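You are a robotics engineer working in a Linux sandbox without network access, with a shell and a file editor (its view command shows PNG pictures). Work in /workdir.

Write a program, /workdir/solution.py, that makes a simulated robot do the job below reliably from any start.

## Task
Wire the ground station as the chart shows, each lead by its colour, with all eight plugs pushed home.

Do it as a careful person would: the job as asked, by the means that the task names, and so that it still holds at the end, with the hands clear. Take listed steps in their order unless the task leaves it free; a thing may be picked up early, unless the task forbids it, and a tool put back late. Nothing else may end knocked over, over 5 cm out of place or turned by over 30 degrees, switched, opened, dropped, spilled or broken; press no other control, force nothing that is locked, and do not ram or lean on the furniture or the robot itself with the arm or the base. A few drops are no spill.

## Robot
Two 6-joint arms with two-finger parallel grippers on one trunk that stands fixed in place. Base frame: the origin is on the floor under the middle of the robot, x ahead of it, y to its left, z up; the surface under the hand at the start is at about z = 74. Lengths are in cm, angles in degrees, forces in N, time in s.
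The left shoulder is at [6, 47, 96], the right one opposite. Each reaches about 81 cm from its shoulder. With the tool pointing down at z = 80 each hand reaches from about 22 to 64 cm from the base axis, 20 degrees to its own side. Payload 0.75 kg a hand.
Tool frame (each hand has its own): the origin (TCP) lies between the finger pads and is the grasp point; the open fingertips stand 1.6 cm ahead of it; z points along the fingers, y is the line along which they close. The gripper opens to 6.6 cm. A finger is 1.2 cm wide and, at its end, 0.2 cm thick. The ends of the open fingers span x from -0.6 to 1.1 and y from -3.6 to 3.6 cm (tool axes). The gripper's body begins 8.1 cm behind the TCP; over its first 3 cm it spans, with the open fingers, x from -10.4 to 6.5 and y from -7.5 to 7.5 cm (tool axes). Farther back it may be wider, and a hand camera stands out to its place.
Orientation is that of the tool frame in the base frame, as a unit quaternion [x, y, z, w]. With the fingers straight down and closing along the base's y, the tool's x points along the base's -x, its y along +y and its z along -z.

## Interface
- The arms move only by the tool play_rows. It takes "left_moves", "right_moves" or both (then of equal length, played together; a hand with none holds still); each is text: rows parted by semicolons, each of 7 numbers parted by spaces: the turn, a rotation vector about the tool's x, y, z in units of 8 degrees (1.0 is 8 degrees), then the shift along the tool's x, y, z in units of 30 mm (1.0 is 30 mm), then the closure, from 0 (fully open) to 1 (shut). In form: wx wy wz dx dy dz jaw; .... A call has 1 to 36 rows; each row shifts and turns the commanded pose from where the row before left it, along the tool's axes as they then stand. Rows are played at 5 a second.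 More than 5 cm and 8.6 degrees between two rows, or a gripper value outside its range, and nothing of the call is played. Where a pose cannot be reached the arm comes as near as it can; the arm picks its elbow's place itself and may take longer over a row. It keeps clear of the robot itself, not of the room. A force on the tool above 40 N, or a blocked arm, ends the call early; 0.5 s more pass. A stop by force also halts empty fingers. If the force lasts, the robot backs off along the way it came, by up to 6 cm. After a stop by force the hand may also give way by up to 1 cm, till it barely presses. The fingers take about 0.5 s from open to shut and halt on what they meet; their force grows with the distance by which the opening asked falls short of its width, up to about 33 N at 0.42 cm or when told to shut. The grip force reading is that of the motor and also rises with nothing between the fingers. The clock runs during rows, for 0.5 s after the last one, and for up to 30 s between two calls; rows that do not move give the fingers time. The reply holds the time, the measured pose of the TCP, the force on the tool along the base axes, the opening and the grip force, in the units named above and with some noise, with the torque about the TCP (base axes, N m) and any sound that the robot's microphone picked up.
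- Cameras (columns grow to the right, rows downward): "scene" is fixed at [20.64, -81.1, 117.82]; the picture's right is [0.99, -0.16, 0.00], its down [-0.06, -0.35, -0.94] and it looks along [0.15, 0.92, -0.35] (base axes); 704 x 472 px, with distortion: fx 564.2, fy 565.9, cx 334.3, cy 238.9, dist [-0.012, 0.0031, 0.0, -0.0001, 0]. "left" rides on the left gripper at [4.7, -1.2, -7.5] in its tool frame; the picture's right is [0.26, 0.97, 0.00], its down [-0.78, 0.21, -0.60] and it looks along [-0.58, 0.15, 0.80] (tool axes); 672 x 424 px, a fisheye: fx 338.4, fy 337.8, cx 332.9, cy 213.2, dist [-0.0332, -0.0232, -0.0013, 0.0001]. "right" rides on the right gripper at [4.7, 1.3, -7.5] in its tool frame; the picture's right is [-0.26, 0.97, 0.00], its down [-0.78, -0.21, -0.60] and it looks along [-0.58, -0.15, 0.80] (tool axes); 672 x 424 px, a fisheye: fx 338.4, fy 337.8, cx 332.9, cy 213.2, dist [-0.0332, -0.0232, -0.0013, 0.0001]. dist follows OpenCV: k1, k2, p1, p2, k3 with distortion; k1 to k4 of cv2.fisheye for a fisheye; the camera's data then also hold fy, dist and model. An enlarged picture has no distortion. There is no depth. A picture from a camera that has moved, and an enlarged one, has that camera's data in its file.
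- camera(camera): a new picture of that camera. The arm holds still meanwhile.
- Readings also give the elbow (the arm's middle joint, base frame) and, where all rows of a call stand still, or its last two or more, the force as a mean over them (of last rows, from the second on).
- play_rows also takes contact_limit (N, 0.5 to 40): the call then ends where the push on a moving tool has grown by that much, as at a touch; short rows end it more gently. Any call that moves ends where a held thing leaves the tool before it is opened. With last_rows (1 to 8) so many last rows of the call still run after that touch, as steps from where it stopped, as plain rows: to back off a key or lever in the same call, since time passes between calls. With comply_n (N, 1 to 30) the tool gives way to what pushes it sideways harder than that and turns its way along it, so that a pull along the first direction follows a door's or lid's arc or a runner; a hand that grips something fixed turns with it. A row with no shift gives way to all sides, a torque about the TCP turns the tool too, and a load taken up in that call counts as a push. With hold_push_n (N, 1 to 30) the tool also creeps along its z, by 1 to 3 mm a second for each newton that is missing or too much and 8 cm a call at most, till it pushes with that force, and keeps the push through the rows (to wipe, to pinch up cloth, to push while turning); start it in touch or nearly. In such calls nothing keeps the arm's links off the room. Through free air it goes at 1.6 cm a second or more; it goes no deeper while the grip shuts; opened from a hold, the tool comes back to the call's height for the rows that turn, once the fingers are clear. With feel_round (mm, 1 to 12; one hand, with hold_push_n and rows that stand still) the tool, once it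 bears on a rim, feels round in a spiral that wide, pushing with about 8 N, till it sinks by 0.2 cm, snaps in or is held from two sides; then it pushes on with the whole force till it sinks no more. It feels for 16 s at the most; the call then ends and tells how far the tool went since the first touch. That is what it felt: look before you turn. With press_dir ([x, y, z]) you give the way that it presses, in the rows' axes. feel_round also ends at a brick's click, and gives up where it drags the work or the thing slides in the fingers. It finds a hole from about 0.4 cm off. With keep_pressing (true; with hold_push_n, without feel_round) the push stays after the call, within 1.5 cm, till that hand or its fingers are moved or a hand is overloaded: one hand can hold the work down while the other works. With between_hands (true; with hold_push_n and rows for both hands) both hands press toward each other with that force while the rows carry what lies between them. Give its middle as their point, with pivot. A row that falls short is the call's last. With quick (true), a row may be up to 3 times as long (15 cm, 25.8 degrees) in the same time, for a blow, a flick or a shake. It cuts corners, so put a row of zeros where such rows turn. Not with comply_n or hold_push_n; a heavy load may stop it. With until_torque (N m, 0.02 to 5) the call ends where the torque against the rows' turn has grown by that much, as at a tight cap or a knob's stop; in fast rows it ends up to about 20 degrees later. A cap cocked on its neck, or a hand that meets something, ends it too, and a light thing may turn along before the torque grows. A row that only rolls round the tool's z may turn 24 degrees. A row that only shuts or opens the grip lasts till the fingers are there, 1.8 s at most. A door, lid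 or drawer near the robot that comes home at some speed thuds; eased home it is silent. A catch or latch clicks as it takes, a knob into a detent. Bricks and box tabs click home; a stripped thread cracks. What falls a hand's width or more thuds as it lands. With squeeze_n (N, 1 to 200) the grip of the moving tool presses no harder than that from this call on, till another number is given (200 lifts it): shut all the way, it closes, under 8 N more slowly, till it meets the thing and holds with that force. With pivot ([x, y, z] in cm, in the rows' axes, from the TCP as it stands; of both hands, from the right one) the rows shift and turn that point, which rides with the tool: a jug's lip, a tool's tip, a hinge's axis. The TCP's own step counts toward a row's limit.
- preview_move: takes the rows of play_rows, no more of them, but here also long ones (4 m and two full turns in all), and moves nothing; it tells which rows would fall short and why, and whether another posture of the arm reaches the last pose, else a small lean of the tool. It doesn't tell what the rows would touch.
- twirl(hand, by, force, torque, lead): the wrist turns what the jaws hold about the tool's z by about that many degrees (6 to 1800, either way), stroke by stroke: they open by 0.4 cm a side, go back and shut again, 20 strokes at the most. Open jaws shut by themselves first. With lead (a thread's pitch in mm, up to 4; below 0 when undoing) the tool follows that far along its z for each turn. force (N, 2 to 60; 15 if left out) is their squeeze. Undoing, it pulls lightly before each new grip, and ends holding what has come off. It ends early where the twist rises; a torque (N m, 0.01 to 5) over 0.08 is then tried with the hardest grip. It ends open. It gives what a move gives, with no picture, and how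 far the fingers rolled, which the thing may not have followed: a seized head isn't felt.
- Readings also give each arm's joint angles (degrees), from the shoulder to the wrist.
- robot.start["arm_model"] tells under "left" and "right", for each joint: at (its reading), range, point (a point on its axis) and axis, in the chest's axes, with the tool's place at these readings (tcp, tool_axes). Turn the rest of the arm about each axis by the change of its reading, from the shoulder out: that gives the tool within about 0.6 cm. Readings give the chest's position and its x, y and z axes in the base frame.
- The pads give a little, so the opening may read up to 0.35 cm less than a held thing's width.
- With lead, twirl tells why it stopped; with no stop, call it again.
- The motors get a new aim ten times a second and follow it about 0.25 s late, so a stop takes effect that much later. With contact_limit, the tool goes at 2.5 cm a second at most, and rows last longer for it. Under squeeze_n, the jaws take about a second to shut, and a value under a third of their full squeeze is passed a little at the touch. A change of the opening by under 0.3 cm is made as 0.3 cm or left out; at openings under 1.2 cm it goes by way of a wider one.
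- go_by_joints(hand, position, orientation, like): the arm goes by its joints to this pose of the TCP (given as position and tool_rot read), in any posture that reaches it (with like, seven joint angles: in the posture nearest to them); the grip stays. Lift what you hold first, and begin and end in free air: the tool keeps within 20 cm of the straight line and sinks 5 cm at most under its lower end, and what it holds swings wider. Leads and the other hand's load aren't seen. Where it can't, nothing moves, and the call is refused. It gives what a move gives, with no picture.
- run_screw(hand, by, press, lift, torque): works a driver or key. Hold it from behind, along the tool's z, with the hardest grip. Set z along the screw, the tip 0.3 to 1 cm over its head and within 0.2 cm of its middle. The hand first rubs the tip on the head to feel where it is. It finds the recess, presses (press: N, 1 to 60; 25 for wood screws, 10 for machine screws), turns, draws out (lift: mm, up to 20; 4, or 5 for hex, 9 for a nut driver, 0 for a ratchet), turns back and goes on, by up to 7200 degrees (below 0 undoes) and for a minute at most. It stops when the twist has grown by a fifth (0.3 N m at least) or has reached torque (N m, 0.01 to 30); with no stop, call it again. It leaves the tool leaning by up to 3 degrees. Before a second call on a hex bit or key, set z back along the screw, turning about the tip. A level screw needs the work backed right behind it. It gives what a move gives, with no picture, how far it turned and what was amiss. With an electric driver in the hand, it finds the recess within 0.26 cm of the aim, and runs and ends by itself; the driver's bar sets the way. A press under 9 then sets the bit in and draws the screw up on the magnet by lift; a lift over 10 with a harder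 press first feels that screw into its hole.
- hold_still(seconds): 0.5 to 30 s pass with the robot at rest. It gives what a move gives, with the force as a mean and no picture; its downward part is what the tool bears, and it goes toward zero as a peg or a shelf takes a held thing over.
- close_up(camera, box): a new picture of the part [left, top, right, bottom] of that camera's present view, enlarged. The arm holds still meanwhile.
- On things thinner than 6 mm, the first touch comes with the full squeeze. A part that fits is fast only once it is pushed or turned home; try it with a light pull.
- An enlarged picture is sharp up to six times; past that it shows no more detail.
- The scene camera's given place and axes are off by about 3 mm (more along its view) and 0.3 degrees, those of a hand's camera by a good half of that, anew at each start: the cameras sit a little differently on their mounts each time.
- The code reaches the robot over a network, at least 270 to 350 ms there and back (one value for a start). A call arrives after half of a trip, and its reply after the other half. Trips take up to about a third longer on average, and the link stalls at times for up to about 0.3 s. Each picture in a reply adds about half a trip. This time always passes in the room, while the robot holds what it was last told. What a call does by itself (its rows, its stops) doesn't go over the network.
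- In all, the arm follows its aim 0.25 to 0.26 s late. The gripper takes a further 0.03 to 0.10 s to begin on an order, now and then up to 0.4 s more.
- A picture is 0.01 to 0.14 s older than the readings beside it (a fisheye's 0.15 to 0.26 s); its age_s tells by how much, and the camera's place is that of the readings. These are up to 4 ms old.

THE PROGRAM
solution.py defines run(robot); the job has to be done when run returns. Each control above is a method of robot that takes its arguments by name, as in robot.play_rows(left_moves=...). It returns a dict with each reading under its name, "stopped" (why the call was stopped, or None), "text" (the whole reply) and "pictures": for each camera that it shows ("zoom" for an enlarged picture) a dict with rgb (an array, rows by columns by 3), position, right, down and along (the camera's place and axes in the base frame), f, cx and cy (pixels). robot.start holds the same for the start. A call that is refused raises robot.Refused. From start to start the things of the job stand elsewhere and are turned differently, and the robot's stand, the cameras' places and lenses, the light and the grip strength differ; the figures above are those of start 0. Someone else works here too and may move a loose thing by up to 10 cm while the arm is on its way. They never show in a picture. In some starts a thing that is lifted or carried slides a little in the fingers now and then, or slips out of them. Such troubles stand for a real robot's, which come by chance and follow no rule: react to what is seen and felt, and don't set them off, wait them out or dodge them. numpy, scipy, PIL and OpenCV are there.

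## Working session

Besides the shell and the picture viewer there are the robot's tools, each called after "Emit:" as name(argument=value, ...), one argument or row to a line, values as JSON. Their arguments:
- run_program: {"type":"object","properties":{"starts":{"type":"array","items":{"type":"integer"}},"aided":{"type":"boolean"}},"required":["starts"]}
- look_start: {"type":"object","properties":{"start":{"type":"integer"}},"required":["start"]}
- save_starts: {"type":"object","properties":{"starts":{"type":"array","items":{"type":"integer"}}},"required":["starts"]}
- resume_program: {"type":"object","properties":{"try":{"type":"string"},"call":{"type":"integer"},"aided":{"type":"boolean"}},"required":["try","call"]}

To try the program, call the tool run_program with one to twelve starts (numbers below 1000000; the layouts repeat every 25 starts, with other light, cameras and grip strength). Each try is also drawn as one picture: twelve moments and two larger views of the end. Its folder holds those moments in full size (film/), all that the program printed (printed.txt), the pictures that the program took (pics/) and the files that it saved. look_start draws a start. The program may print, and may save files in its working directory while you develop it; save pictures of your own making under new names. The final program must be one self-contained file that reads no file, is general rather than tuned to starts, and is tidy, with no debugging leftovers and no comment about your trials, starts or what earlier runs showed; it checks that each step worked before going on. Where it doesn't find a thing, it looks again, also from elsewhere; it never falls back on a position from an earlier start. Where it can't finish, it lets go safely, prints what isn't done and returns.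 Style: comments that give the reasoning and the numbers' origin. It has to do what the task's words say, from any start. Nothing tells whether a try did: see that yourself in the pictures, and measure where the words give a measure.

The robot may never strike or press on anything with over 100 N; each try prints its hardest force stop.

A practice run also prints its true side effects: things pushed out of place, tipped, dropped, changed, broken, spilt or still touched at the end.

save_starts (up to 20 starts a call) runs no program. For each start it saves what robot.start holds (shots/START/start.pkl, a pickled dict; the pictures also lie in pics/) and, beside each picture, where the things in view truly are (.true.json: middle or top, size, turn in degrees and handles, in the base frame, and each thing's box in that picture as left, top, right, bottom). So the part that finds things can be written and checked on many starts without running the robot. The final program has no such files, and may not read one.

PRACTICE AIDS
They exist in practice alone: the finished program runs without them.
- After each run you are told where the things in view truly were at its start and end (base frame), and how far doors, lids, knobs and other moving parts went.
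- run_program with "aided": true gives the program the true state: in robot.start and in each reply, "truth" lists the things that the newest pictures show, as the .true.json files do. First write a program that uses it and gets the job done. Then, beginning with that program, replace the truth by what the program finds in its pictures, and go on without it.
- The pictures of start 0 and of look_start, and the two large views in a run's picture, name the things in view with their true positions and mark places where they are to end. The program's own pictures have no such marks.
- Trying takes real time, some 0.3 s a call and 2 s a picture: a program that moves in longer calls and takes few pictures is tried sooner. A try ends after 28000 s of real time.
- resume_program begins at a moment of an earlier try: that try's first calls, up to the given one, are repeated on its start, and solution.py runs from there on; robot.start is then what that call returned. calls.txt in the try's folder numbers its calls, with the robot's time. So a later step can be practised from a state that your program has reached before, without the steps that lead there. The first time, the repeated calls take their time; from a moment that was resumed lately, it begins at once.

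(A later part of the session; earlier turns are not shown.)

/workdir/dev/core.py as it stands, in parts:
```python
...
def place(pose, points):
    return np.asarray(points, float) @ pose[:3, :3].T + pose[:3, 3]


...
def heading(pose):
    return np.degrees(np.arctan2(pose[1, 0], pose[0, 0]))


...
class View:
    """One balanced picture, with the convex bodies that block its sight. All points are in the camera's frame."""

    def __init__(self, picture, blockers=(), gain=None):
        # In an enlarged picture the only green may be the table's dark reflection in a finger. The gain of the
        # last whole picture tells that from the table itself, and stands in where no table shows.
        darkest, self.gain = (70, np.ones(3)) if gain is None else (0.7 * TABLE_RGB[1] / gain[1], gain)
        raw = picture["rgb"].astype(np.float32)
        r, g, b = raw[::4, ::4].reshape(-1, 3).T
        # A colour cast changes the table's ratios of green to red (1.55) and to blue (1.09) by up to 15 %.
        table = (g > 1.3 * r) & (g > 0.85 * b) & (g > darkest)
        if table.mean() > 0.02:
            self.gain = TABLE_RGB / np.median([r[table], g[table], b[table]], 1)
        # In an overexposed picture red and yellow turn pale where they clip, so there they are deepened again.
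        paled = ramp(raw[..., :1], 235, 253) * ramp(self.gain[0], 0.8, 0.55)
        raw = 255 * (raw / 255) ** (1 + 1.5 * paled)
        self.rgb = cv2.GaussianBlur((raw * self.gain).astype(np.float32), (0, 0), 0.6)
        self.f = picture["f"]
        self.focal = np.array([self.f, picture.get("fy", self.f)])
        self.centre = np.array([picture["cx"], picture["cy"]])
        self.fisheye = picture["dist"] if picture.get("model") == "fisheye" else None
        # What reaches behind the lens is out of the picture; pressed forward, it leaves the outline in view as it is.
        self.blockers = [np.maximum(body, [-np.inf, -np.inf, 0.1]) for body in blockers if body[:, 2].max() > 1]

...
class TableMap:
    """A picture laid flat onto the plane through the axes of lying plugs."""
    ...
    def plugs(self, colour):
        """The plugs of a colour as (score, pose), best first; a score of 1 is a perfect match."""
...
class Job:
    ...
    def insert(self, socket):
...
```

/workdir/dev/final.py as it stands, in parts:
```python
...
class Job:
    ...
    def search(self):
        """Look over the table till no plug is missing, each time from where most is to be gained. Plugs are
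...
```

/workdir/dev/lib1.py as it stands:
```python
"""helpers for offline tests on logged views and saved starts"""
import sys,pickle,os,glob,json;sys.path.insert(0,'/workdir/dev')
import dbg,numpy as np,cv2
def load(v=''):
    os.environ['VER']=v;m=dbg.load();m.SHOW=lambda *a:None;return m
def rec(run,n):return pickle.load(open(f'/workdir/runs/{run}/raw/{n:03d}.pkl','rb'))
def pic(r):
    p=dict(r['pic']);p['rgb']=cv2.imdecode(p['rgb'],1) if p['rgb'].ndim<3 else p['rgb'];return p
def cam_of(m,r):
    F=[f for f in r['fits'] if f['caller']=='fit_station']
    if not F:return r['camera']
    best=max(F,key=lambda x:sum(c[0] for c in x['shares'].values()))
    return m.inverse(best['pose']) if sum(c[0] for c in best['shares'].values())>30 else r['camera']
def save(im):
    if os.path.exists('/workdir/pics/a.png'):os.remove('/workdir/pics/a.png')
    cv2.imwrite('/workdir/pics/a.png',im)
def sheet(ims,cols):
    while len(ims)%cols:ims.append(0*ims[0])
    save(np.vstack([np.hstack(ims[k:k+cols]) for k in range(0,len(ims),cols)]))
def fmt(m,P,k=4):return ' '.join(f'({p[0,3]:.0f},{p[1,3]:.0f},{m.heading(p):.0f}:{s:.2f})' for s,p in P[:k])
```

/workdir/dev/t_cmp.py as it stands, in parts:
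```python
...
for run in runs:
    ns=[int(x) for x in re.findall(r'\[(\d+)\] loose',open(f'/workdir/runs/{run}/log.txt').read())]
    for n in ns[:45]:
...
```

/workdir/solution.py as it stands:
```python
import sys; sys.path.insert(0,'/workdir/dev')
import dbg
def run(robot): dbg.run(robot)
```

View /workdir/pics/b.png

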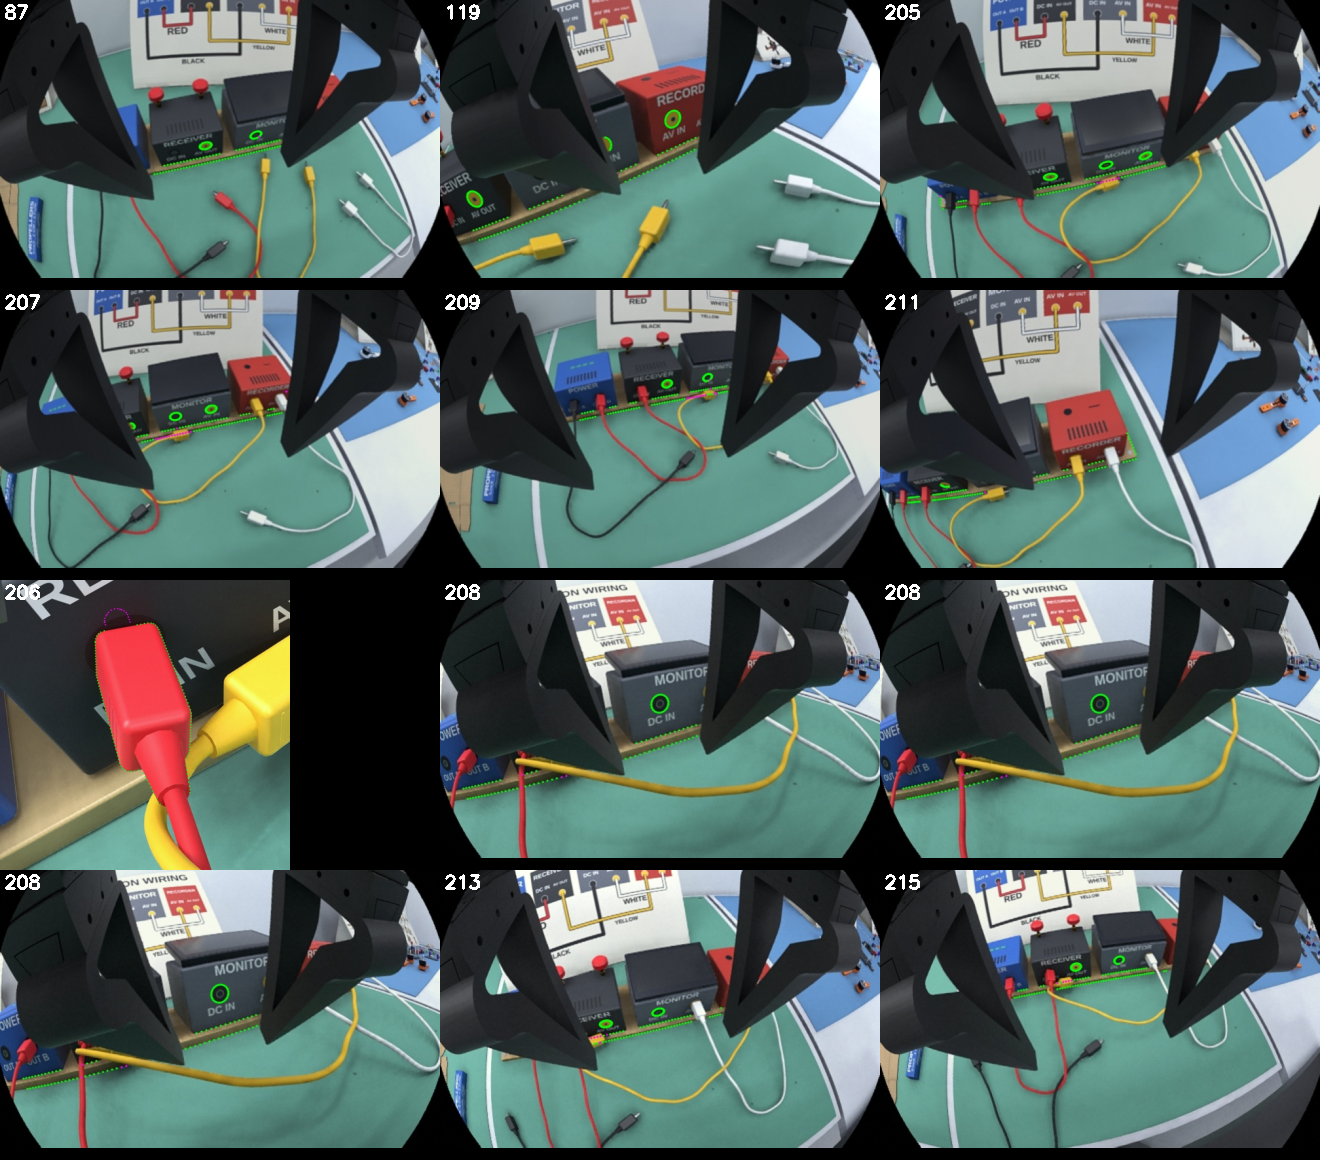

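```bash
cd /workdir; cat > /tmp/tr.py <<'E'
import sys;sys.path.insert(0,'/workdir/dev')
from lib1 import *
import re
m=load()
def follow(t,colour,pose,own):
    at,way=m.place(pose,[-m.BODY_LONG-m.BOOT,0,0])[:2],m.heading(pose)+180;path=[]
    def val(im,p):
        c=((p-t.LOW)/t.CELL).astype(np.float32).reshape(-1,1,2)
        return cv2.remap(im,np.ascontiguousarray(c[...,::-1]),None,cv2.INTER_LINEAR).reshape(p.shape[:-1])
    turns=np.arange(-24,25,4)
    for k in range(24):
        a=np.radians(way+turns);d=np.stack([np.cos(a),np.sin(a)],1);P=at+d[:,None]*np.arange(0.25,2.1,0.25)[:,None]
        s=val(own*t.seen,P).mean(1)-np.abs(turns)/200;b=s.argmax()
        if s[b]<0.2:break
        way+=turns[b];at=P[b,1];path.append(at)
    return np.array(path).reshape(-1,2),val
ims=[]
for run,ns in eval(sys.argv[1]):
  if not ns:ns=[int(x) for x in re.findall(r'\[(\d+)\] loose',open(f'/workdir/runs/{run}/log.txt').read())][:3]
  for n in ns:
    r=rec(run,n);t=m.TableMap(m.View(pic(r),r['blockers']),cam_of(m,r));im=cv2.resize((np.clip(t.rgb[...,::-1],0,255)*np.where(t.seen,1,0.6)[...,None]).astype(np.uint8),None,fx=1,fy=1);im=np.ascontiguousarray(im)
    for c in m.WIRING:
        for s,P in t.plugs(c)[:2]:
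            if s<0.68:continue
            path,val=follow(t,c,P,t.likes[c])
            for p in path:
                q=((p-t.LOW)/0.1).astype(int);im[q[0]:q[0]+1,q[1]:q[1]+1]=(255,0,255)
    j=int((t.eye[1]-t.LOW[1])*10);j=np.clip(j,220,660);im=np.ascontiguousarray(im[30:310,j-220:j+220][::-1,::-1]);cv2.putText(im,f'{run[9:]}/{n}',(2,14),0,0.5,(255,255,255),1);ims.append(im)
sheet(ims,3)
E
python /tmp/tr.py "[('033_start207',[5,55,87]),('033_start221',[3,134,167]),('033_start216',[3,22,67])]"
```

```text
(no output)
```

View /workdir/pics/a.png

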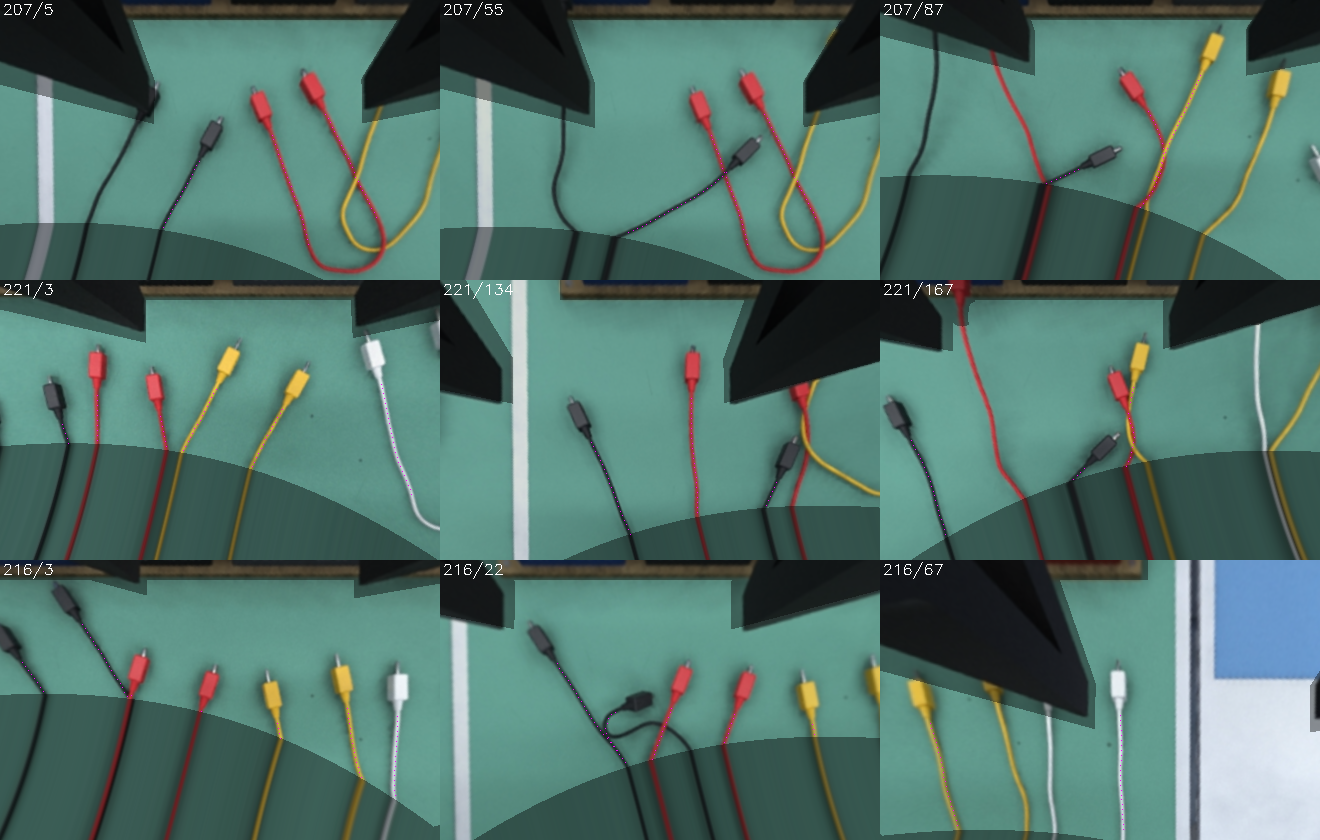

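```bash
cd /workdir; cat dev/build.py; python dev/build.py; python - <<'E'
import ast,re,builtins
s=open('dev/final.py').read();t=ast.parse(s)
print(len(s.splitlines()),'lines; longest',max(map(len,s.splitlines())))
print([l for l in s.splitlines() if len(l)>120])
print(re.findall(r'note\(|SHOW|open\(|pickle|\.last\b|DEV|truth|print\(',s))
loads={n.id for n in ast.walk(t) if isinstance(n,ast.Name) and isinstance(n.ctx,ast.Load)}|{n.attr for n in ast.walk(t) if isinstance(n,ast.Attribute) and isinstance(n.ctx,ast.Load)}
defs={n.name for n in ast.walk(t) if isinstance(n,(ast.FunctionDef,ast.ClassDef))}|{n.id for n in ast.walk(t) if isinstance(n,ast.Name) and isinstance(n.ctx,ast.Store)}|{n.attr for n in ast.walk(t) if isinstance(n,ast.Attribute) and isinstance(n.ctx,ast.Store)}|{a.asname or a.name for n in ast.walk(t) if isinstance(n,(ast.Import,ast.ImportFrom)) for a in n.names}
print('unused',defs-loads)
args={a.arg for n in ast.walk(t) if isinstance(n,ast.arguments) for a in n.args+[x for x in(n.vararg,n.kwarg) if x]}
print('undefined',{n.id for n in ast.walk(t) if isinstance(n,ast.Name) and isinstance(n.ctx,ast.Load)}-defs-args-set(dir(builtins)))
for f in ast.walk(t):
    if isinstance(f,ast.FunctionDef):
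        st={n.id for n in ast.walk(f) if isinstance(n,ast.Name) and isinstance(n.ctx,ast.Store)};ld={n.id for n in ast.walk(f) if isinstance(n,ast.Name) and isinstance(n.ctx,ast.Load)}
        if st-ld-{'_'}:print(f.name,st-ld)
print([l.strip() for l in s.splitlines() if re.search(r'#.*\b(start|starts|trial|tried|run|runs|earlier)\b',l)])
E
```

```text
"""Concatenate part1+part2, strip the development lines; writes dev/final.py"""
import re,ast,sys,os
src=''.join(open('/workdir/dev/'+f+os.environ.get('VER','')+'.py').read() for f in('part1','part2'))
out=[]
for l in src.splitlines():
    s=l.strip()
    if s.startswith(('note(','SHOW(','fit_outline.last')) or s.endswith('#DEV'):
        if out[-1].strip()=='except Failed as reason:':
            pass
        continue
    out.append(l)
txt='\n'.join(out)+'\n'
# unused exception names
lines=txt.splitlines()
for i,l in enumerate(lines):
    if l.strip()=='except Failed as reason:':
        ind=len(l)-len(l.lstrip());body=[]
        for k in lines[i+1:]:
            if k.strip() and len(k)-len(k.lstrip())<=ind:break
            body.append(k)
        if not any('reason' in b for b in body):lines[i]=l.replace(' as reason','')
        if not any(b.strip() for b in body):lines[i]+='\n'+' '*(ind+4)+'continue'
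txt='\n'.join(lines)+'\n'
ast.parse(txt)
open('/workdir/dev/final.py','w').write(txt)
print(len(txt.splitlines()),'lines; longest',max(map(len,txt.splitlines())))
1779 lines; longest 120
1779 lines; longest 120
[]
['print(', 'print(']
unused {'_', '__init__'}
undefined {'reason', 'refusal', 'free'}
['# Only patches wider than a cord are tried. A faint slope leaves one peak on each level ridge.', "# The command can't be read back; where a joint has just run freely, it is known to lie one lag ahead.", '# The force that is read while the arm runs freely, and how many steps in a row have failed.', '# Each try comes from behind, so that all joints already run the way they will have to.']
```

```bash
cd /workdir; cp dev/final.py solution.py; cp dev/final.py dev/final_v11.py; md5sum solution.py
```

```text
446b94cd22ba2d778bfa0d5581b7eca1  solution.py
```

Emit:
run_program(
  starts=[1000,1001,1002,1003,1004,1005,1006,1007,1008,1009,1010,1011],
)

```text
start 1000: the program ran to its end; ended at 582 s after 305 calls; force stops 0; side effects: none; picture: runs/034_start1000/film.png
truly, at the start (base frame, cm): power lead middle [30.9, -4.9, 74.3]; power plug middle [40.1, 2.8, 74.7], turned -68.0 degrees; power plug middle [42.8, -3.8, 74.7], turned -68.0 degrees; power lead middle [34.1, 20.7, 74.3]; power plug middle [45.6, 24.3, 74.7], turned -90.0 degrees; power plug middle [45.5, 17.1, 74.7], turned -90.0 degrees; video lead middle [34.8, -17.4, 74.3]; video plug middle [45.4, -11.1, 74.7], turned -76.0 degrees; video plug middle [47.1, -18.1, 74.7], turned -76.0 degrees; video lead middle [27.2, -22.3, 74.4]; video plug middle [39.5, -22.4, 74.7], turned -107.0 degrees; video plug middle [37.4, -29.3, 74.7], turned -107.0 degrees; propeller carton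 middle [42.0, 36.0, 74.9], turned -6.0 degrees
truly, at the end (base frame, cm): power lead middle [38.1, 8.0, 76.2]; power plug middle [49.3, 11.6, 78.4], turned -90.0 degrees; power plug middle [49.3, 4.2, 78.4], turned -90.0 degrees; power lead middle [41.0, 4.1, 77.4]; power plug middle [49.2, -8.6, 78.5], turned -90.0 degrees; power plug middle [49.2, 16.4, 78.4], turned -90.0 degrees; video lead middle [39.2, -11.4, 76.3]; video plug middle [49.5, -0.6, 78.4], turned -90.0 degrees; video plug middle [49.5, -22.2, 78.4], turned -90.0 degrees; video lead middle [38.2, -20.6, 76.3]; video plug middle [49.5, -14.6, 78.4], turned -90.0 degrees; video plug middle [49.5, -27.0, 78.4], turned -90.0 degrees; propeller carton middle [42.0, 36.0, 74.9], turned -6.0 degrees; brown pizza-style box right front ear middle [32.6, 46.4, 74.1], turned to -0.0 degrees (shut 90.0, open 0.0); brown pizza-style box right side middle [41.8, 46.4, 74.1], turned to 0.0 degrees (shut 90.0, open 0.0); brown pizza-style box right back ear middle [50.9, 46.5, 74.1], turned to 0.0 degrees (shut 90.0, open 0.0)
truly, parts that move: brown pizza-style box right front ear turns from 90 (shut) to 0 (open) degrees: -0 at the start, -0 to -0 on the way, -0 at the end; brown pizza-style box right side turns from 90 (shut) to 0 (open) degrees: 0 at the start, 0 to 0 on the way, 0 at the end; brown pizza-style box wall top turns from 90 (shut) to 0 (open) degrees: -0 at the start, -0 to -0 on the way, -0 at the end; brown pizza-style box right back ear turns from 90 (shut) to 0 (open) degrees: 0 at the start, 0 to 0 on the way, 0 at the end

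start 1001: the program ran to its end; ended at 801 s after 400 calls; force stops 0; side effects: none; picture: runs/034_start1001/film.png
truly, at the start (base frame, cm): power lead middle [27.8, 9.8, 74.3]; power plug middle [39.7, 8.0, 74.7], turned -116.0 degrees; power plug middle [36.5, 1.6, 74.7], turned -116.0 degrees; power lead middle [26.9, 21.7, 74.3]; power plug middle [38.9, 22.3, 74.7], turned -105.0 degrees; power plug middle [37.1, 15.4, 74.7], turned -105.0 degrees; video lead middle [27.1, -4.3, 74.3]; video plug middle [39.3, -3.6, 74.7], turned -104.0 degrees; video plug middle [37.5, -10.6, 74.7], turned -104.0 degrees; video lead middle [29.2, -27.5, 74.3]; video plug middle [38.1, -19.1, 74.7], turned -64.0 degrees; video plug middle [41.3, -25.5, 74.7], turned -64.0 degrees; propeller carton middle [37.0, 41.0, 74.9], turned -6.0 degrees; wiring chart middle [66.6, 13.6, 87.3], turned -90.0 degrees; brown pizza-style box right side middle [36.8, 51.4, 74.1], turned to 0.0 degrees (shut 90.0, open 0.0); brown pizza-style box right front ear middle [27.6, 51.4, 74.1], turned to -0.0 degrees (shut 90.0, open 0.0)
truly, at the end (base frame, cm): power lead middle [33.1, 12.1, 76.2]; power plug middle [44.2, 16.6, 78.4], turned -90.0 degrees; power plug middle [44.2, 9.2, 78.4], turned -90.0 degrees; power lead middle [34.6, 8.9, 77.0]; power plug middle [44.2, 21.4, 78.5], turned -90.0 degrees; power plug middle [44.2, -3.6, 78.4], turned -91.0 degrees; video lead middle [36.2, -6.3, 77.1]; video plug middle [44.5, -17.2, 78.4], turned -91.0 degrees; video plug middle [44.5, 4.4, 78.4], turned -89.0 degrees; video lead middle [33.2, -15.6, 76.2]; video plug middle [44.5, -9.6, 78.4], turned -90.0 degrees; video plug middle [44.5, -22.0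, 78.4], turned -90.0 degrees; propeller carton middle [37.0, 41.0, 74.9], turned -6.0 degrees; brown pizza-style box right front ear middle [27.6, 51.4, 74.1], turned to -0.0 degrees (shut 90.0, open 0.0); brown pizza-style box right side middle [36.8, 51.4, 74.1], turned to 0.0 degrees (shut 90.0, open 0.0); brown pizza-style box front wall middle [27.8, 62.5, 74.1], turned to -0.0 degrees (shut 90.0, open 0.0)
truly, parts that move: brown pizza-style box right side turns from 90 (shut) to 0 (open) degrees: 0 at the start, 0 to 0 on the way, 0 at the end; brown pizza-style box right front ear turns from 90 (shut) to 0 (open) degrees: -0 at the start, -0 to -0 on the way, -0 at the end; brown pizza-style box right back ear turns from 90 (shut) to 0 (open) degrees: 0 at the start, 0 to 0 on the way, 0 at the end; brown pizza-style box front wall turns from 90 (shut) to 0 (open) degrees: -0 at the start, -0 to -0 on the way, -0 at the end

start 1002: the program ran to its end; ended at 660 s after 353 calls; force stops 0; side effects: none; picture: runs/034_start1002/film.png
truly, at the start (base frame, cm): power lead middle [32.1, 6.3, 74.3]; power plug middle [43.8, 3.6, 74.7], turned -120.0 degrees; power plug middle [40.1, -2.7, 74.7], turned -121.0 degrees; power lead middle [33.7, 14.7, 74.4]; power plug middle [45.3, 17.3, 74.7], turned -91.0 degrees; power plug middle [45.1, 11.0, 74.7], turned -94.0 degrees; video lead middle [29.0, -12.9, 74.3]; video plug middle [39.8, -7.2, 74.7], turned -79.0 degrees; video plug middle [41.2, -14.3, 74.7], turned -79.0 degrees; video lead middle [31.9, -21.1, 74.3]; video plug middle [43.7, -17.7, 74.7], turned -92.0 degrees; video plug middle [43.5, -24.9, 74.7], turned -92.0 degrees; propeller carton middle [42.0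, 36.0, 74.9], turned -6.0 degrees
truly, at the end (base frame, cm): power lead middle [38.0, 7.8, 76.3]; power plug middle [49.3, 11.6, 78.4], turned -91.0 degrees; power plug middle [49.3, 4.2, 78.4], turned -90.0 degrees; power lead middle [39.9, 3.7, 76.3]; power plug middle [49.3, 16.4, 78.4], turned -91.0 degrees; power plug middle [49.3, -8.6, 78.4], turned -91.0 degrees; video lead middle [39.2, -11.4, 76.3]; video plug middle [49.5, -22.2, 78.4], turned -90.0 degrees; video lead middle [38.2, -21.0, 76.2]; video plug middle [49.5, -14.6, 78.4], turned -90.0 degrees; video plug middle [49.5, -27.0, 78.4], turned -90.0 degrees; brown pizza-style box right front ear middle [32.6, 46.4, 74.1], turned to -0.0 degrees (shut 90.0, open 0.0); brown pizza-style box right side middle [41.8, 46.4, 74.1], turned to 0.0 degrees (shut 90.0, open 0.0); brown pizza-style box front wall middle [32.8, 57.5, 74.1], turned to -0.0 degrees (shut 90.0, open 0.0); brown pizza-style box wall top middle [30.0, 57.5, 74.1], turned to -0.0 degrees (shut 90.0, open 0.0); brown pizza-style box inner wall middle [27.3, 57.5, 74.1], turned to -0.0 degrees (shut 90.0, open 0.0)
truly, parts that move: brown pizza-style box right front ear turns from 90 (shut) to 0 (open) degrees: -0 at the start, -0 to -0 on the way, -0 at the end; brown pizza-style box right side turns from 90 (shut) to 0 (open) degrees: 0 at the start, 0 to 0 on the way, 0 at the end; brown pizza-style box wall top turns from 90 (shut) to 0 (open) degrees: -0 at the start, -0 to -0 on the way, -0 at the end; brown pizza-style box right back ear turns from 90 (shut) to 0 (open) degrees: 0 at the start, 0 to 0 on the way, 0 at the end; brown pizza-style box front wall turns from 90 (shut) to 0 (open) degrees: -0 at the start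, -0 to -0 on the way, -0 at the end; brown pizza-style box inner wall turns from 90 (shut) to 0 (open) degrees: -0 at the start, -0 to -0 on the way, -0 at the end

start 1003: the program ran to its end; ended at 566 s after 310 calls; force stops 0; side effects: none; picture: runs/034_start1003/film.png
truly, at the start (base frame, cm): power lead middle [33.6, -3.8, 74.3]; power plug middle [43.4, 3.1, 74.7], turned -72.0 degrees; power plug middle [45.6, -3.7, 74.7], turned -72.0 degrees; power lead middle [27.8, 18.2, 74.3]; power plug middle [39.4, 15.0, 74.7], turned -123.0 degrees; power plug middle [35.5, 9.0, 74.7], turned -123.0 degrees; video lead middle [32.4, -13.9, 74.3]; video plug middle [43.7, -9.1, 74.7], turned -84.0 degrees; video plug middle [44.4, -16.3, 74.7], turned -84.0 degrees; video lead middle [25.9, -22.0, 74.3]; video plug middle [38.2, -21.4, 74.7], turned -104.0 degrees; video plug middle [36.4, -28.4, 74.7], turned -104.0 degrees; propeller carton middle [42.0, 36.0, 74.9], turned -6.0 degrees; wiring chart middle [75.0, -2.3, 87.3], turned -95.0 degrees
truly, at the end (base frame, cm): power lead middle [39.1, 5.0, 76.8]; power plug middle [49.3, 11.6, 78.4], turned -90.0 degrees; power plug middle [49.3, 4.2, 78.4], turned -90.0 degrees; power lead middle [39.7, 3.7, 76.7]; power plug middle [49.2, 16.3, 78.4], turned -88.0 degrees; power plug middle [49.3, -8.6, 78.4], turned -90.0 degrees; video lead middle [41.2, -11.3, 77.0]; video plug middle [49.5, -22.2, 78.4], turned -90.0 degrees; video plug middle [49.5, -0.6, 78.4], turned -90.0 degrees; video lead middle [38.2, -20.9, 76.2]; video plug middle [49.5, -14.6, 78.4], turned -90.0 degrees; video plug middle [49.5, -27.0, 78.4], turned -90.0 degrees; propeller carton middle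 [42.0, 36.0, 74.9], turned -6.0 degrees; brown pizza-style box right front ear middle [32.6, 46.4, 74.1], turned to -0.0 degrees (shut 90.0, open 0.0); brown pizza-style box right side middle [41.8, 46.4, 74.1], turned to 0.0 degrees (shut 90.0, open 0.0); brown pizza-style box wall top middle [30.0, 57.5, 74.1], turned to -0.0 degrees (shut 90.0, open 0.0)
truly, parts that move: brown pizza-style box right front ear turns from 90 (shut) to 0 (open) degrees: -0 at the start, -0 to -0 on the way, -0 at the end; brown pizza-style box right side turns from 90 (shut) to 0 (open) degrees: 0 at the start, 0 to 0 on the way, 0 at the end; brown pizza-style box wall top turns from 90 (shut) to 0 (open) degrees: -0 at the start, -0 to -0 on the way, -0 at the end; brown pizza-style box right back ear turns from 90 (shut) to 0 (open) degrees: 0 at the start, 0 to 0 on the way, 0 at the end

start 1004: the program ran to its end; ended at 809 s after 418 calls; force stops 0; side effects: none; picture: runs/034_start1004/film.png
truly, at the start (base frame, cm): power lead middle [30.5, 2.9, 74.3]; power plug middle [42.5, 3.3, 74.7], turned -105.0 degrees; power plug middle [40.6, -3.7, 74.7], turned -106.0 degrees; power lead middle [35.5, 13.4, 74.3]; power plug middle [45.0, 20.9, 74.7], turned -69.0 degrees; power plug middle [47.5, 14.1, 74.7], turned -69.0 degrees; video lead middle [29.2, -7.1, 74.3]; video plug middle [41.1, -9.8, 74.7], turned -120.0 degrees; video plug middle [37.6, -16.0, 74.7], turned -120.0 degrees; video lead middle [32.5, -21.4, 74.3]; video plug middle [44.6, -23.5, 74.7], turned -117.0 degrees; video plug middle [41.3, -29.9, 74.7], turned -117.0 degrees; propeller carton middle [42.0, 36.0, 74.9], turned -6.0 degrees
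truly, at the end (base frame, cm): power lead middle [38.1, 7.2, 77.3]; power plug middle [49.3, 4.2, 78.4], turned 90.0 degrees; power plug middle [49.3, 11.6, 78.4], turned -90.0 degrees; power lead middle [39.8, 3.7, 77.0]; power plug middle [49.2, 16.4, 78.5], turned -90.0 degrees; power plug middle [49.3, -8.6, 78.4], turned 88.0 degrees; video lead middle [41.1, -11.3, 77.0]; video plug middle [49.5, -22.2, 78.4], turned -91.0 degrees; video plug middle [49.5, -0.6, 78.4], turned -89.0 degrees; video lead middle [38.2, -20.6, 76.2]; video plug middle [49.5, -14.6, 78.4], turned -90.0 degrees; video plug middle [49.5, -27.0, 78.4], turned -90.0 degrees; propeller carton middle [42.0, 36.0, 74.9], turned -6.0 degrees; brown pizza-style box right front ear middle [32.6, 46.4, 74.1], turned to -0.0 degrees (shut 90.0, open 0.0); brown pizza-style box right side middle [41.8, 46.4, 74.1], turned to 0.0 degrees (shut 90.0, open 0.0); brown pizza-style box wall top middle [30.0, 57.5, 74.1], turned to -0.0 degrees (shut 90.0, open 0.0)
truly, parts that move: brown pizza-style box right front ear turns from 90 (shut) to 0 (open) degrees: -0 at the start, -0 to -0 on the way, -0 at the end; brown pizza-style box right side turns from 90 (shut) to 0 (open) degrees: 0 at the start, 0 to 0 on the way, 0 at the end; brown pizza-style box wall top turns from 90 (shut) to 0 (open) degrees: -0 at the start, -0 to -0 on the way, -0 at the end; brown pizza-style box right back ear turns from 90 (shut) to 0 (open) degrees: 0 at the start, 0 to 0 on the way, 0 at the end; brown pizza-style box right lid wing turns from 90 (shut) to 0 (open) degrees: 0 at the start, 0 to 0 on the way, 0 at the end

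start 1005: the program ran to its end; ended at 614 s after 323 calls; force stops 0; side effects: none; picture: runs/034_start1005/film.png
truly, at the start (base frame, cm): power lead middle [35.9, 3.4, 74.3]; power plug middle [47.7, 5.5, 74.7], turned -97.0 degrees; power plug middle [46.8, -1.6, 74.7], turned -97.0 degrees; power lead middle [26.5, 14.6, 74.3]; power plug middle [38.5, 15.6, 74.7], turned -102.0 degrees; power plug middle [37.0, 8.6, 74.7], turned -102.0 degrees; video lead middle [28.2, -2.0, 74.4]; video plug middle [39.4, 2.8, 74.7], turned -84.0 degrees; video plug middle [40.2, -4.4, 74.7], turned -84.0 degrees; video lead middle [29.5, -15.0, 74.3]; video plug middle [41.0, -19.3, 74.7], turned -127.0 degrees; video plug middle [36.6, -25.0, 74.7], turned -127.0 degrees; propeller carton middle [42.0, 36.0, 74.9], turned -6.0 degrees
truly, at the end (base frame, cm): power lead middle [38.1, 8.1, 76.3]; power plug middle [49.3, 11.6, 78.4], turned -90.0 degrees; power plug middle [49.3, 4.2, 78.4], turned -90.0 degrees; power lead middle [39.9, 3.9, 76.2]; power plug middle [49.3, 16.4, 78.4], turned -90.0 degrees; power plug middle [49.3, -8.6, 78.4], turned -91.0 degrees; video lead middle [39.1, -11.4, 76.5]; video plug middle [49.5, -0.6, 78.4], turned -90.0 degrees; video plug middle [49.5, -22.2, 78.4], turned -90.0 degrees; video lead middle [38.2, -20.9, 76.2]; video plug middle [49.5, -14.6, 78.4], turned -90.0 degrees; video plug middle [49.5, -27.0, 78.4], turned -90.0 degrees; propeller carton middle [42.0, 36.0, 74.9], turned -6.0 degrees; brown pizza-style box right front ear middle [32.6, 46.4, 74.1], turned to -0.0 degrees (shut 90.0, open 0.0); brown pizza-style box right side middle [41.8, 46.4, 74.1], turned to 0.0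 degrees (shut 90.0, open 0.0); brown pizza-style box front wall middle [32.8, 57.5, 74.1], turned to -0.0 degrees (shut 90.0, open 0.0)
truly, parts that move: brown pizza-style box right front ear turns from 90 (shut) to 0 (open) degrees: -0 at the start, -0 to -0 on the way, -0 at the end; brown pizza-style box right side turns from 90 (shut) to 0 (open) degrees: 0 at the start, 0 to 0 on the way, 0 at the end; brown pizza-style box wall top turns from 90 (shut) to 0 (open) degrees: -0 at the start, -0 to -0 on the way, -0 at the end; brown pizza-style box right back ear turns from 90 (shut) to 0 (open) degrees: 0 at the start, 0 to 0 on the way, 0 at the end; brown pizza-style box front wall turns from 90 (shut) to 0 (open) degrees: -0 at the start, -0 to -0 on the way, -0 at the end

start 1006: the program ran to its end; ended at 658 s after 358 calls; force stops 2, the hardest at 40 N; side effects: none; picture: runs/034_start1006/film.png
truly, at the start (base frame, cm): power lead middle [39.7, 15.1, 74.3]; power plug middle [50.7, 20.2, 74.7], turned -80.0 degrees; power plug middle [51.5, 13.1, 74.7], turned -83.0 degrees; power lead middle [30.9, 23.2, 74.3]; power plug middle [42.6, 20.7, 74.7], turned -119.0 degrees; power plug middle [39.0, 14.4, 74.8], turned -120.0 degrees; video lead middle [31.2, 8.1, 74.3]; video plug middle [43.5, 7.4, 74.7], turned -109.0 degrees; video plug middle [40.9, 0.7, 74.7], turned -111.0 degrees; video lead middle [29.9, -15.8, 74.3]; video plug middle [42.1, -16.5, 74.7], turned -110.0 degrees; video plug middle [39.6, -23.2, 74.7], turned -110.0 degrees
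truly, at the end (base frame, cm): power lead middle [43.1, 12.4, 76.2]; power plug middle [54.2, 16.6, 78.4], turned -90.0 degrees; power plug middle [54.3, 9.2, 78.4], turned -90.0 degrees; power lead middle [44.6, 8.8, 76.9]; power plug middle [54.1, 21.4, 78.5], turned -90.0 degrees; power plug middle [54.3, -3.6, 78.4], turned -91.0 degrees; video lead middle [44.1, -6.4, 76.5]; video plug middle [54.5, 4.4, 78.4], turned -89.0 degrees; video plug middle [54.5, -17.2, 78.4], turned -90.0 degrees; video lead middle [43.2, -15.6, 76.2]; video plug middle [54.5, -9.6, 78.4], turned -90.0 degrees; video plug middle [54.5, -22.0, 78.4], turned -90.0 degrees; propeller carton middle [47.0, 41.0, 74.9], turned -6.0 degrees; brown pizza-style box right front ear middle [37.6, 51.4, 74.1], turned to -0.0 degrees (shut 90.0, open 0.0); brown pizza-style box right side middle [46.8, 51.4, 74.1], turned to 0.0 degrees (shut 90.0, open 0.0); brown pizza-style box front wall middle [37.8, 62.5, 74.1], turned to -0.0 degrees (shut 90.0, open 0.0)
truly, parts that move: brown pizza-style box right front ear turns from 90 (shut) to 0 (open) degrees: -0 at the start, -0 to -0 on the way, -0 at the end; brown pizza-style box right side turns from 90 (shut) to 0 (open) degrees: 0 at the start, 0 to 0 on the way, 0 at the end; brown pizza-style box inner wall turns from 90 (shut) to 0 (open) degrees: -0 at the start, -0 to -0 on the way, -0 at the end; brown pizza-style box right back ear turns from 90 (shut) to 0 (open) degrees: 0 at the start, 0 to 0 on the way, 0 at the end; brown pizza-style box right lid wing turns from 90 (shut) to 0 (open) degrees: 0 at the start, 0 to 0 on the way, 0 at the end; brown pizza-style box front wall turns from 90 (shut) to 0 (open) degrees: -0 at the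 start, -0 to -0 on the way, -0 at the end

start 1007: the program ran to its end; ended at 825 s after 408 calls; force stops 0; side effects: none; picture: runs/034_start1007/film.png
truly, at the start (base frame, cm): power lead middle [36.3, -13.4, 74.4]; power plug middle [45.8, -6.1, 74.7], turned -68.0 degrees; power plug middle [47.6, -11.2, 74.7], turned -61.0 degrees; power lead middle [34.5, 7.5, 74.3]; power plug middle [46.4, 5.1, 74.7], turned -118.0 degrees; power plug middle [42.9, -1.2, 74.7], turned -119.0 degrees; video lead middle [39.0, -19.5, 74.4]; video plug middle [52.0, -19.7, 74.7], turned -102.0 degrees; video plug middle [48.2, -26.2, 74.7], turned -102.0 degrees; video lead middle [31.2, -39.4, 74.3]; video plug middle [39.8, -30.7, 74.7], turned -62.0 degrees; video plug middle [43.2, -37.0, 74.7], turned -62.0 degrees; propeller carton middle [47.0, 26.0, 74.9], turned -6.0 degrees; brown pizza-style box right front ear middle [37.6, 36.4, 74.1], turned to -0.0 degrees (shut 90.0, open 0.0); brown pizza-style box right side middle [46.8, 36.4, 74.1], turned to 0.0 degrees (shut 90.0, open 0.0)
truly, at the end (base frame, cm): power lead middle [44.9, -6.5, 76.2]; power plug middle [54.3, 1.6, 78.4], turned -89.0 degrees; power plug middle [54.2, -5.8, 78.3], turned -90.0 degrees; power lead middle [44.7, -6.1, 76.7]; power plug middle [54.2, 6.4, 78.4], turned -90.0 degrees; power plug middle [54.2, -18.6, 78.5], turned -90.0 degrees; video lead middle [44.5, -20.8, 76.6]; video plug middle [54.5, -10.6, 78.4], turned -90.0 degrees; video plug middle [54.5, -32.2, 78.4], turned 90.0 degrees; video lead middle [43.2, -31.3, 76.2]; video plug middle [54.5, -24.6, 78.4], turned -90.0 degrees; video plug middle [54.5, -37.0, 78.4], turned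 -90.0 degrees; brown pizza-style box right front ear middle [37.6, 36.4, 74.1], turned to -0.0 degrees (shut 90.0, open 0.0); brown pizza-style box inner wall middle [32.3, 47.5, 74.1], turned to -0.0 degrees (shut 90.0, open 0.0); brown pizza-style box wall top middle [35.0, 47.5, 74.1], turned to -0.0 degrees (shut 90.0, open 0.0); brown pizza-style box front wall middle [37.8, 47.5, 74.1], turned to -0.0 degrees (shut 90.0, open 0.0)
truly, parts that move: brown pizza-style box right front ear turns from 90 (shut) to 0 (open) degrees: -0 at the start, -0 to -0 on the way, -0 at the end; brown pizza-style box right side turns from 90 (shut) to 0 (open) degrees: 0 at the start, 0 to 0 on the way, 0 at the end; brown pizza-style box inner wall turns from 90 (shut) to 0 (open) degrees: -0 at the start, -0 to -0 on the way, -0 at the end; brown pizza-style box wall top turns from 90 (shut) to 0 (open) degrees: -0 at the start, -0 to -0 on the way, -0 at the end; brown pizza-style box front wall turns from 90 (shut) to 0 (open) degrees: -0 at the start, -0 to -0 on the way, -0 at the end; brown pizza-style box right back ear turns from 90 (shut) to 0 (open) degrees: 0 at the start, 0 to 0 on the way, 0 at the end; brown pizza-style box right lid wing turns from 90 (shut) to 0 (open) degrees: 0 at the start, 0 to 0 on the way, 0 at the end

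start 1008: the program ran to its end; ended at 590 s after 302 calls; force stops 0; side effects: none; picture: runs/034_start1008/film.png
truly, at the start (base frame, cm): power lead middle [29.2, -2.9, 74.3]; power plug middle [38.4, 4.8, 74.7], turned -67.0 degrees; power plug middle [41.2, -1.8, 74.7], turned -67.0 degrees; power lead middle [31.0, 12.0, 74.3]; power plug middle [39.1, 20.9, 74.7], turned -60.0 degrees; power plug middle [42.7, 14.7, 74.7], turned -60.0 degrees; video lead middle [28.3, -13.8, 74.3]; video plug middle [38.1, -6.4, 74.7], turned -70.0 degrees; video plug middle [40.5, -13.2, 74.7], turned -70.0 degrees; video lead middle [26.1, -26.3, 74.3]; video plug middle [37.9, -23.3, 74.7], turned -93.0 degrees; video plug middle [37.6, -30.5, 74.7], turned -93.0 degrees; propeller carton middle [37.0, 36.0, 74.9], turned -6.0 degrees; wiring chart middle [72.0, 4.7, 87.3], turned -91.0 degrees
truly, at the end (base frame, cm): power lead middle [33.1, 7.4, 76.3]; power plug middle [44.3, 11.6, 78.4], turned -90.0 degrees; power plug middle [44.3, 4.2, 78.4], turned -90.0 degrees; power lead middle [34.6, 3.9, 77.0]; power plug middle [44.3, 16.4, 78.5], turned -90.0 degrees; power plug middle [44.3, -8.6, 78.4], turned -90.0 degrees; video lead middle [36.1, -11.3, 77.0]; video plug middle [44.5, -22.2, 78.4], turned -90.0 degrees; video plug middle [44.5, -0.6, 78.4], turned -89.0 degrees; video lead middle [33.2, -20.6, 76.2]; video plug middle [44.5, -14.6, 78.4], turned -90.0 degrees; video plug middle [44.5, -27.0, 78.4], turned -90.0 degrees; brown pizza-style box front wall middle [27.8, 57.5, 74.1], turned to -0.0 degrees (shut 90.0, open 0.0); brown pizza-style box wall top middle [25.0, 57.5, 74.1], turned to -0.0 degrees (shut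 90.0, open 0.0); brown pizza-style box middle [36.8, 57.5, 74.1], turned -90.0 degrees; brown pizza-style box inner wall middle [22.3, 57.5, 74.1], turned to -0.0 degrees (shut 90.0, open 0.0)
truly, parts that move: brown pizza-style box right front ear turns from 90 (shut) to 0 (open) degrees: -0 at the start, -0 to -0 on the way, -0 at the end; brown pizza-style box right side turns from 90 (shut) to 0 (open) degrees: 0 at the start, 0 to 0 on the way, 0 at the end; brown pizza-style box right back ear turns from 90 (shut) to 0 (open) degrees: 0 at the start, 0 to 0 on the way, 0 at the end; brown pizza-style box front wall turns from 90 (shut) to 0 (open) degrees: -0 at the start, -0 to -0 on the way, -0 at the end; brown pizza-style box wall top turns from 90 (shut) to 0 (open) degrees: -0 at the start, -0 to -0 on the way, -0 at the end; brown pizza-style box inner wall turns from 90 (shut) to 0 (open) degrees: -0 at the start, -0 to -0 on the way, -0 at the end

start 1009: the program ran to its end; ended at 587 s after 318 calls; force stops 0; side effects: none; picture: runs/034_start1009/film.png
truly, at the start (base frame, cm): power lead middle [28.8, -6.8, 74.3]; power plug middle [40.0, -2.5, 74.7], turned -86.0 degrees; power plug middle [40.5, -9.7, 74.7], turned -86.0 degrees; power lead middle [27.9, -4.0, 74.4]; power plug middle [38.8, 1.0, 74.7], turned -83.0 degrees; power plug middle [39.8, -6.1, 74.7], turned -83.0 degrees; video lead middle [28.6, -25.5, 74.3]; video plug middle [39.4, -20.2, 74.7], turned -76.0 degrees; video plug middle [40.9, -26.6, 74.7], turned -80.0 degrees; video lead middle [29.0, -38.1, 74.3]; video plug middle [40.5, -35.3, 74.7], turned -89.0 degrees; video plug middle [40.9, -40.6, 74.7], turned -90.0 degrees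; propeller carton middle [42.0, 26.0, 74.9], turned -6.0 degrees; brown pizza-style box right front ear middle [32.6, 36.4, 74.1], turned to -0.0 degrees (shut 90.0, open 0.0); brown pizza-style box right side middle [41.8, 36.4, 74.1], turned to 0.0 degrees (shut 90.0, open 0.0)
truly, at the end (base frame, cm): power lead middle [38.2, -3.3, 76.2]; power plug middle [49.3, 1.6, 78.4], turned -90.0 degrees; power plug middle [49.3, -5.8, 78.4], turned -90.0 degrees; power lead middle [39.7, -6.0, 76.8]; power plug middle [49.3, 6.4, 78.4], turned -89.0 degrees; power plug middle [49.3, -18.6, 78.4], turned -90.0 degrees; video lead middle [41.2, -21.3, 76.9]; video plug middle [49.5, -32.2, 78.4], turned -91.0 degrees; video plug middle [49.5, -10.6, 78.4], turned -90.0 degrees; video lead middle [38.2, -30.6, 76.3]; video plug middle [49.5, -24.6, 78.4], turned -90.0 degrees; video plug middle [49.5, -37.0, 78.4], turned -90.0 degrees; brown pizza-style box right front ear middle [32.6, 36.4, 74.1], turned to -0.0 degrees (shut 90.0, open 0.0); brown pizza-style box wall top middle [30.0, 47.5, 74.1], turned to -0.0 degrees (shut 90.0, open 0.0); brown pizza-style box front wall middle [32.8, 47.5, 74.1], turned to -0.0 degrees (shut 90.0, open 0.0); brown pizza-style box inner wall middle [27.3, 47.5, 74.1], turned to -0.0 degrees (shut 90.0, open 0.0)
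truly, parts that move: brown pizza-style box right front ear turns from 90 (shut) to 0 (open) degrees: -0 at the start, -0 to -0 on the way, -0 at the end; brown pizza-style box right side turns from 90 (shut) to 0 (open) degrees: 0 at the start, 0 to 0 on the way, 0 at the end; brown pizza-style box wall top turns from 90 (shut) to 0 (open) degrees: -0 at the start, -0 to -0 on the way, -0 at the end; brown pizza-style box inner wall turns from 90 (shut) to 0 (open) degrees: -0 at the start, -0 to -0 on the way, -0 at the end; brown pizza-style box front wall turns from 90 (shut) to 0 (open) degrees: -0 at the start, -0 to -0 on the way, -0 at the end; brown pizza-style box right back ear turns from 90 (shut) to 0 (open) degrees: 0 at the start, 0 to 0 on the way, 0 at the end; brown pizza-style box right lid wing turns from 90 (shut) to 0 (open) degrees: 0 at the start, 0 to 0 on the way, 0 at the end

start 1010: the program ran to its end; ended at 630 s after 317 calls; force stops 0; side effects: none; picture: runs/034_start1010/film.png
truly, at the start (base frame, cm): power lead middle [35.2, 5.8, 74.5]; power plug middle [46.9, 3.8, 74.7], turned -118.0 degrees; power plug middle [43.9, -2.5, 74.7], turned -120.0 degrees; power lead middle [33.4, 12.8, 74.3]; power plug middle [43.7, 19.2, 74.7], turned -75.0 degrees; power plug middle [45.5, 12.2, 74.7], turned -76.0 degrees; video lead middle [28.3, -15.4, 74.3]; video plug middle [38.5, -8.7, 74.7], turned -74.0 degrees; video plug middle [40.5, -15.7, 74.7], turned -74.0 degrees; video lead middle [31.3, -28.9, 74.3]; video plug middle [41.3, -21.7, 74.7], turned -71.0 degrees; video plug middle [43.6, -28.5, 74.7], turned -71.0 degrees; propeller carton middle [42.0, 36.0, 74.9], turned -6.0 degrees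; brown pizza-style box right front ear middle [32.6, 46.4, 74.1], turned to -0.0 degrees (shut 90.0, open 0.0); brown pizza-style box right side middle [41.8, 46.4, 74.1], turned to 0.0 degrees (shut 90.0, open 0.0)
truly, at the end (base frame, cm): power lead middle [39.0, 6.5, 78.0]; power plug middle [49.3, 11.6, 78.4], turned -129.0 degrees; power plug middle [49.3, 4.2, 78.4], turned -90.0 degrees; power lead middle [39.5, 3.5, 78.4]; power plug middle [49.2, 16.4, 78.4], turned -88.0 degrees; power plug middle [49.3, -8.6, 78.4], turned -90.0 degrees; video lead middle [39.1, -11.4, 76.5]; video plug middle [49.5, -0.6, 78.4], turned -90.0 degrees; video plug middle [49.5, -22.2, 78.4], turned -90.0 degrees; video lead middle [38.2, -20.6, 76.2]; video plug middle [49.5, -14.6, 78.4], turned -90.0 degrees; video plug middle [49.5, -27.0, 78.4], turned -90.0 degrees; propeller carton middle [42.0, 36.0, 74.9], turned -6.0 degrees; brown pizza-style box right front ear middle [32.6, 46.4, 74.1], turned to -0.0 degrees (shut 90.0, open 0.0); brown pizza-style box right side middle [41.8, 46.4, 74.1], turned to 0.0 degrees (shut 90.0, open 0.0); brown pizza-style box wall top middle [30.0, 57.5, 74.1], turned to -0.0 degrees (shut 90.0, open 0.0)
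truly, parts that move: brown pizza-style box right front ear turns from 90 (shut) to 0 (open) degrees: -0 at the start, -0 to -0 on the way, -0 at the end; brown pizza-style box right side turns from 90 (shut) to 0 (open) degrees: 0 at the start, 0 to 0 on the way, 0 at the end; brown pizza-style box wall top turns from 90 (shut) to 0 (open) degrees: -0 at the start, -0 to -0 on the way, -0 at the end; brown pizza-style box right back ear turns from 90 (shut) to 0 (open) degrees: 0 at the start, 0 to 0 on the way, 0 at the end; brown pizza-style box inner wall turns from 90 (shut) to 0 (open) degrees: -0 at the start, -0 to -0 on the way, -0 at the end; brown pizza-style box front wall turns from 90 (shut) to 0 (open) degrees: -0 at the start, -0 to -0 on the way, -0 at the end; brown pizza-style box right lid wing turns from 90 (shut) to 0 (open) degrees: 0 at the start, 0 to 0 on the way, 0 at the end

start 1011: the program ran to its end; ended at 666 s after 360 calls; force stops 0; side effects: none; picture: runs/034_start1011/film.png
truly, at the start (base frame, cm): power lead middle [29.4, 9.3, 74.3]; power plug middle [41.2, 7.3, 74.7], turned -117.0 degrees; power plug middle [38.0, 0.8, 74.7], turned -117.0 degrees; power lead middle [35.7, 19.6, 74.3]; power plug middle [47.8, 18.6, 74.7], turned -112.0 degrees; power plug middle [45.0, 11.9, 74.7], turned -112.0 degrees; video lead middle [29.6, -5.2, 74.3]; video plug middle [41.8, -6.5, 74.7], turned -113.0 degrees; video plug middle [39.0, -13.1, 74.7], turned -113.0 degrees; video lead middle [35.5, -16.3, 74.3]; video plug middle [47.5, -20.0, 74.7], turned -130.0 degrees; video plug middle [42.9, -25.6, 74.7], turned -130.0 degrees
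truly, at the end (base frame, cm): power lead middle [38.1, 7.5, 76.3]; power plug middle [49.3, 11.6, 78.4], turned -90.0 degrees; power plug middle [49.3, 4.2, 78.4], turned -90.0 degrees; power lead middle [39.8, 3.9, 76.4]; power plug middle [49.3, 16.4, 78.5], turned -90.0 degrees; power plug middle [49.3, -8.6, 78.4], turned -91.0 degrees; video lead middle [41.2, -11.3, 76.9]; video plug middle [49.5, -22.2, 78.4], turned -91.0 degrees; video plug middle [49.5, -0.6, 78.4], turned -89.0 degrees; video lead middle [38.3, -21.7, 76.2]; video plug middle [49.5, -14.6, 78.4], turned -90.0 degrees; video plug middle [49.5, -27.0, 78.4], turned -90.0 degrees; propeller carton middle [42.0, 36.0, 74.9], turned -6.0 degrees; brown pizza-style box right front ear middle [32.6, 46.4, 74.1], turned to -0.0 degrees (shut 90.0, open 0.0); brown pizza-style box right side middle [41.8, 46.4, 74.1], turned to 0.0 degrees (shut 90.0, open 0.0); brown pizza-style box wall top middle [30.0, 57.5, 74.1], turned to -0.0 degrees (shut 90.0, open 0.0)
truly, parts that move: brown pizza-style box right front ear turns from 90 (shut) to 0 (open) degrees: -0 at the start, -0 to -0 on the way, -0 at the end; brown pizza-style box right side turns from 90 (shut) to 0 (open) degrees: 0 at the start, 0 to 0 on the way, 0 at the end; brown pizza-style box wall top turns from 90 (shut) to 0 (open) degrees: -0 at the start, -0 to -0 on the way, -0 at the end; brown pizza-style box right back ear turns from 90 (shut) to 0 (open) degrees: 0 at the start, 0 to 0 on the way, 0 at the end
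```

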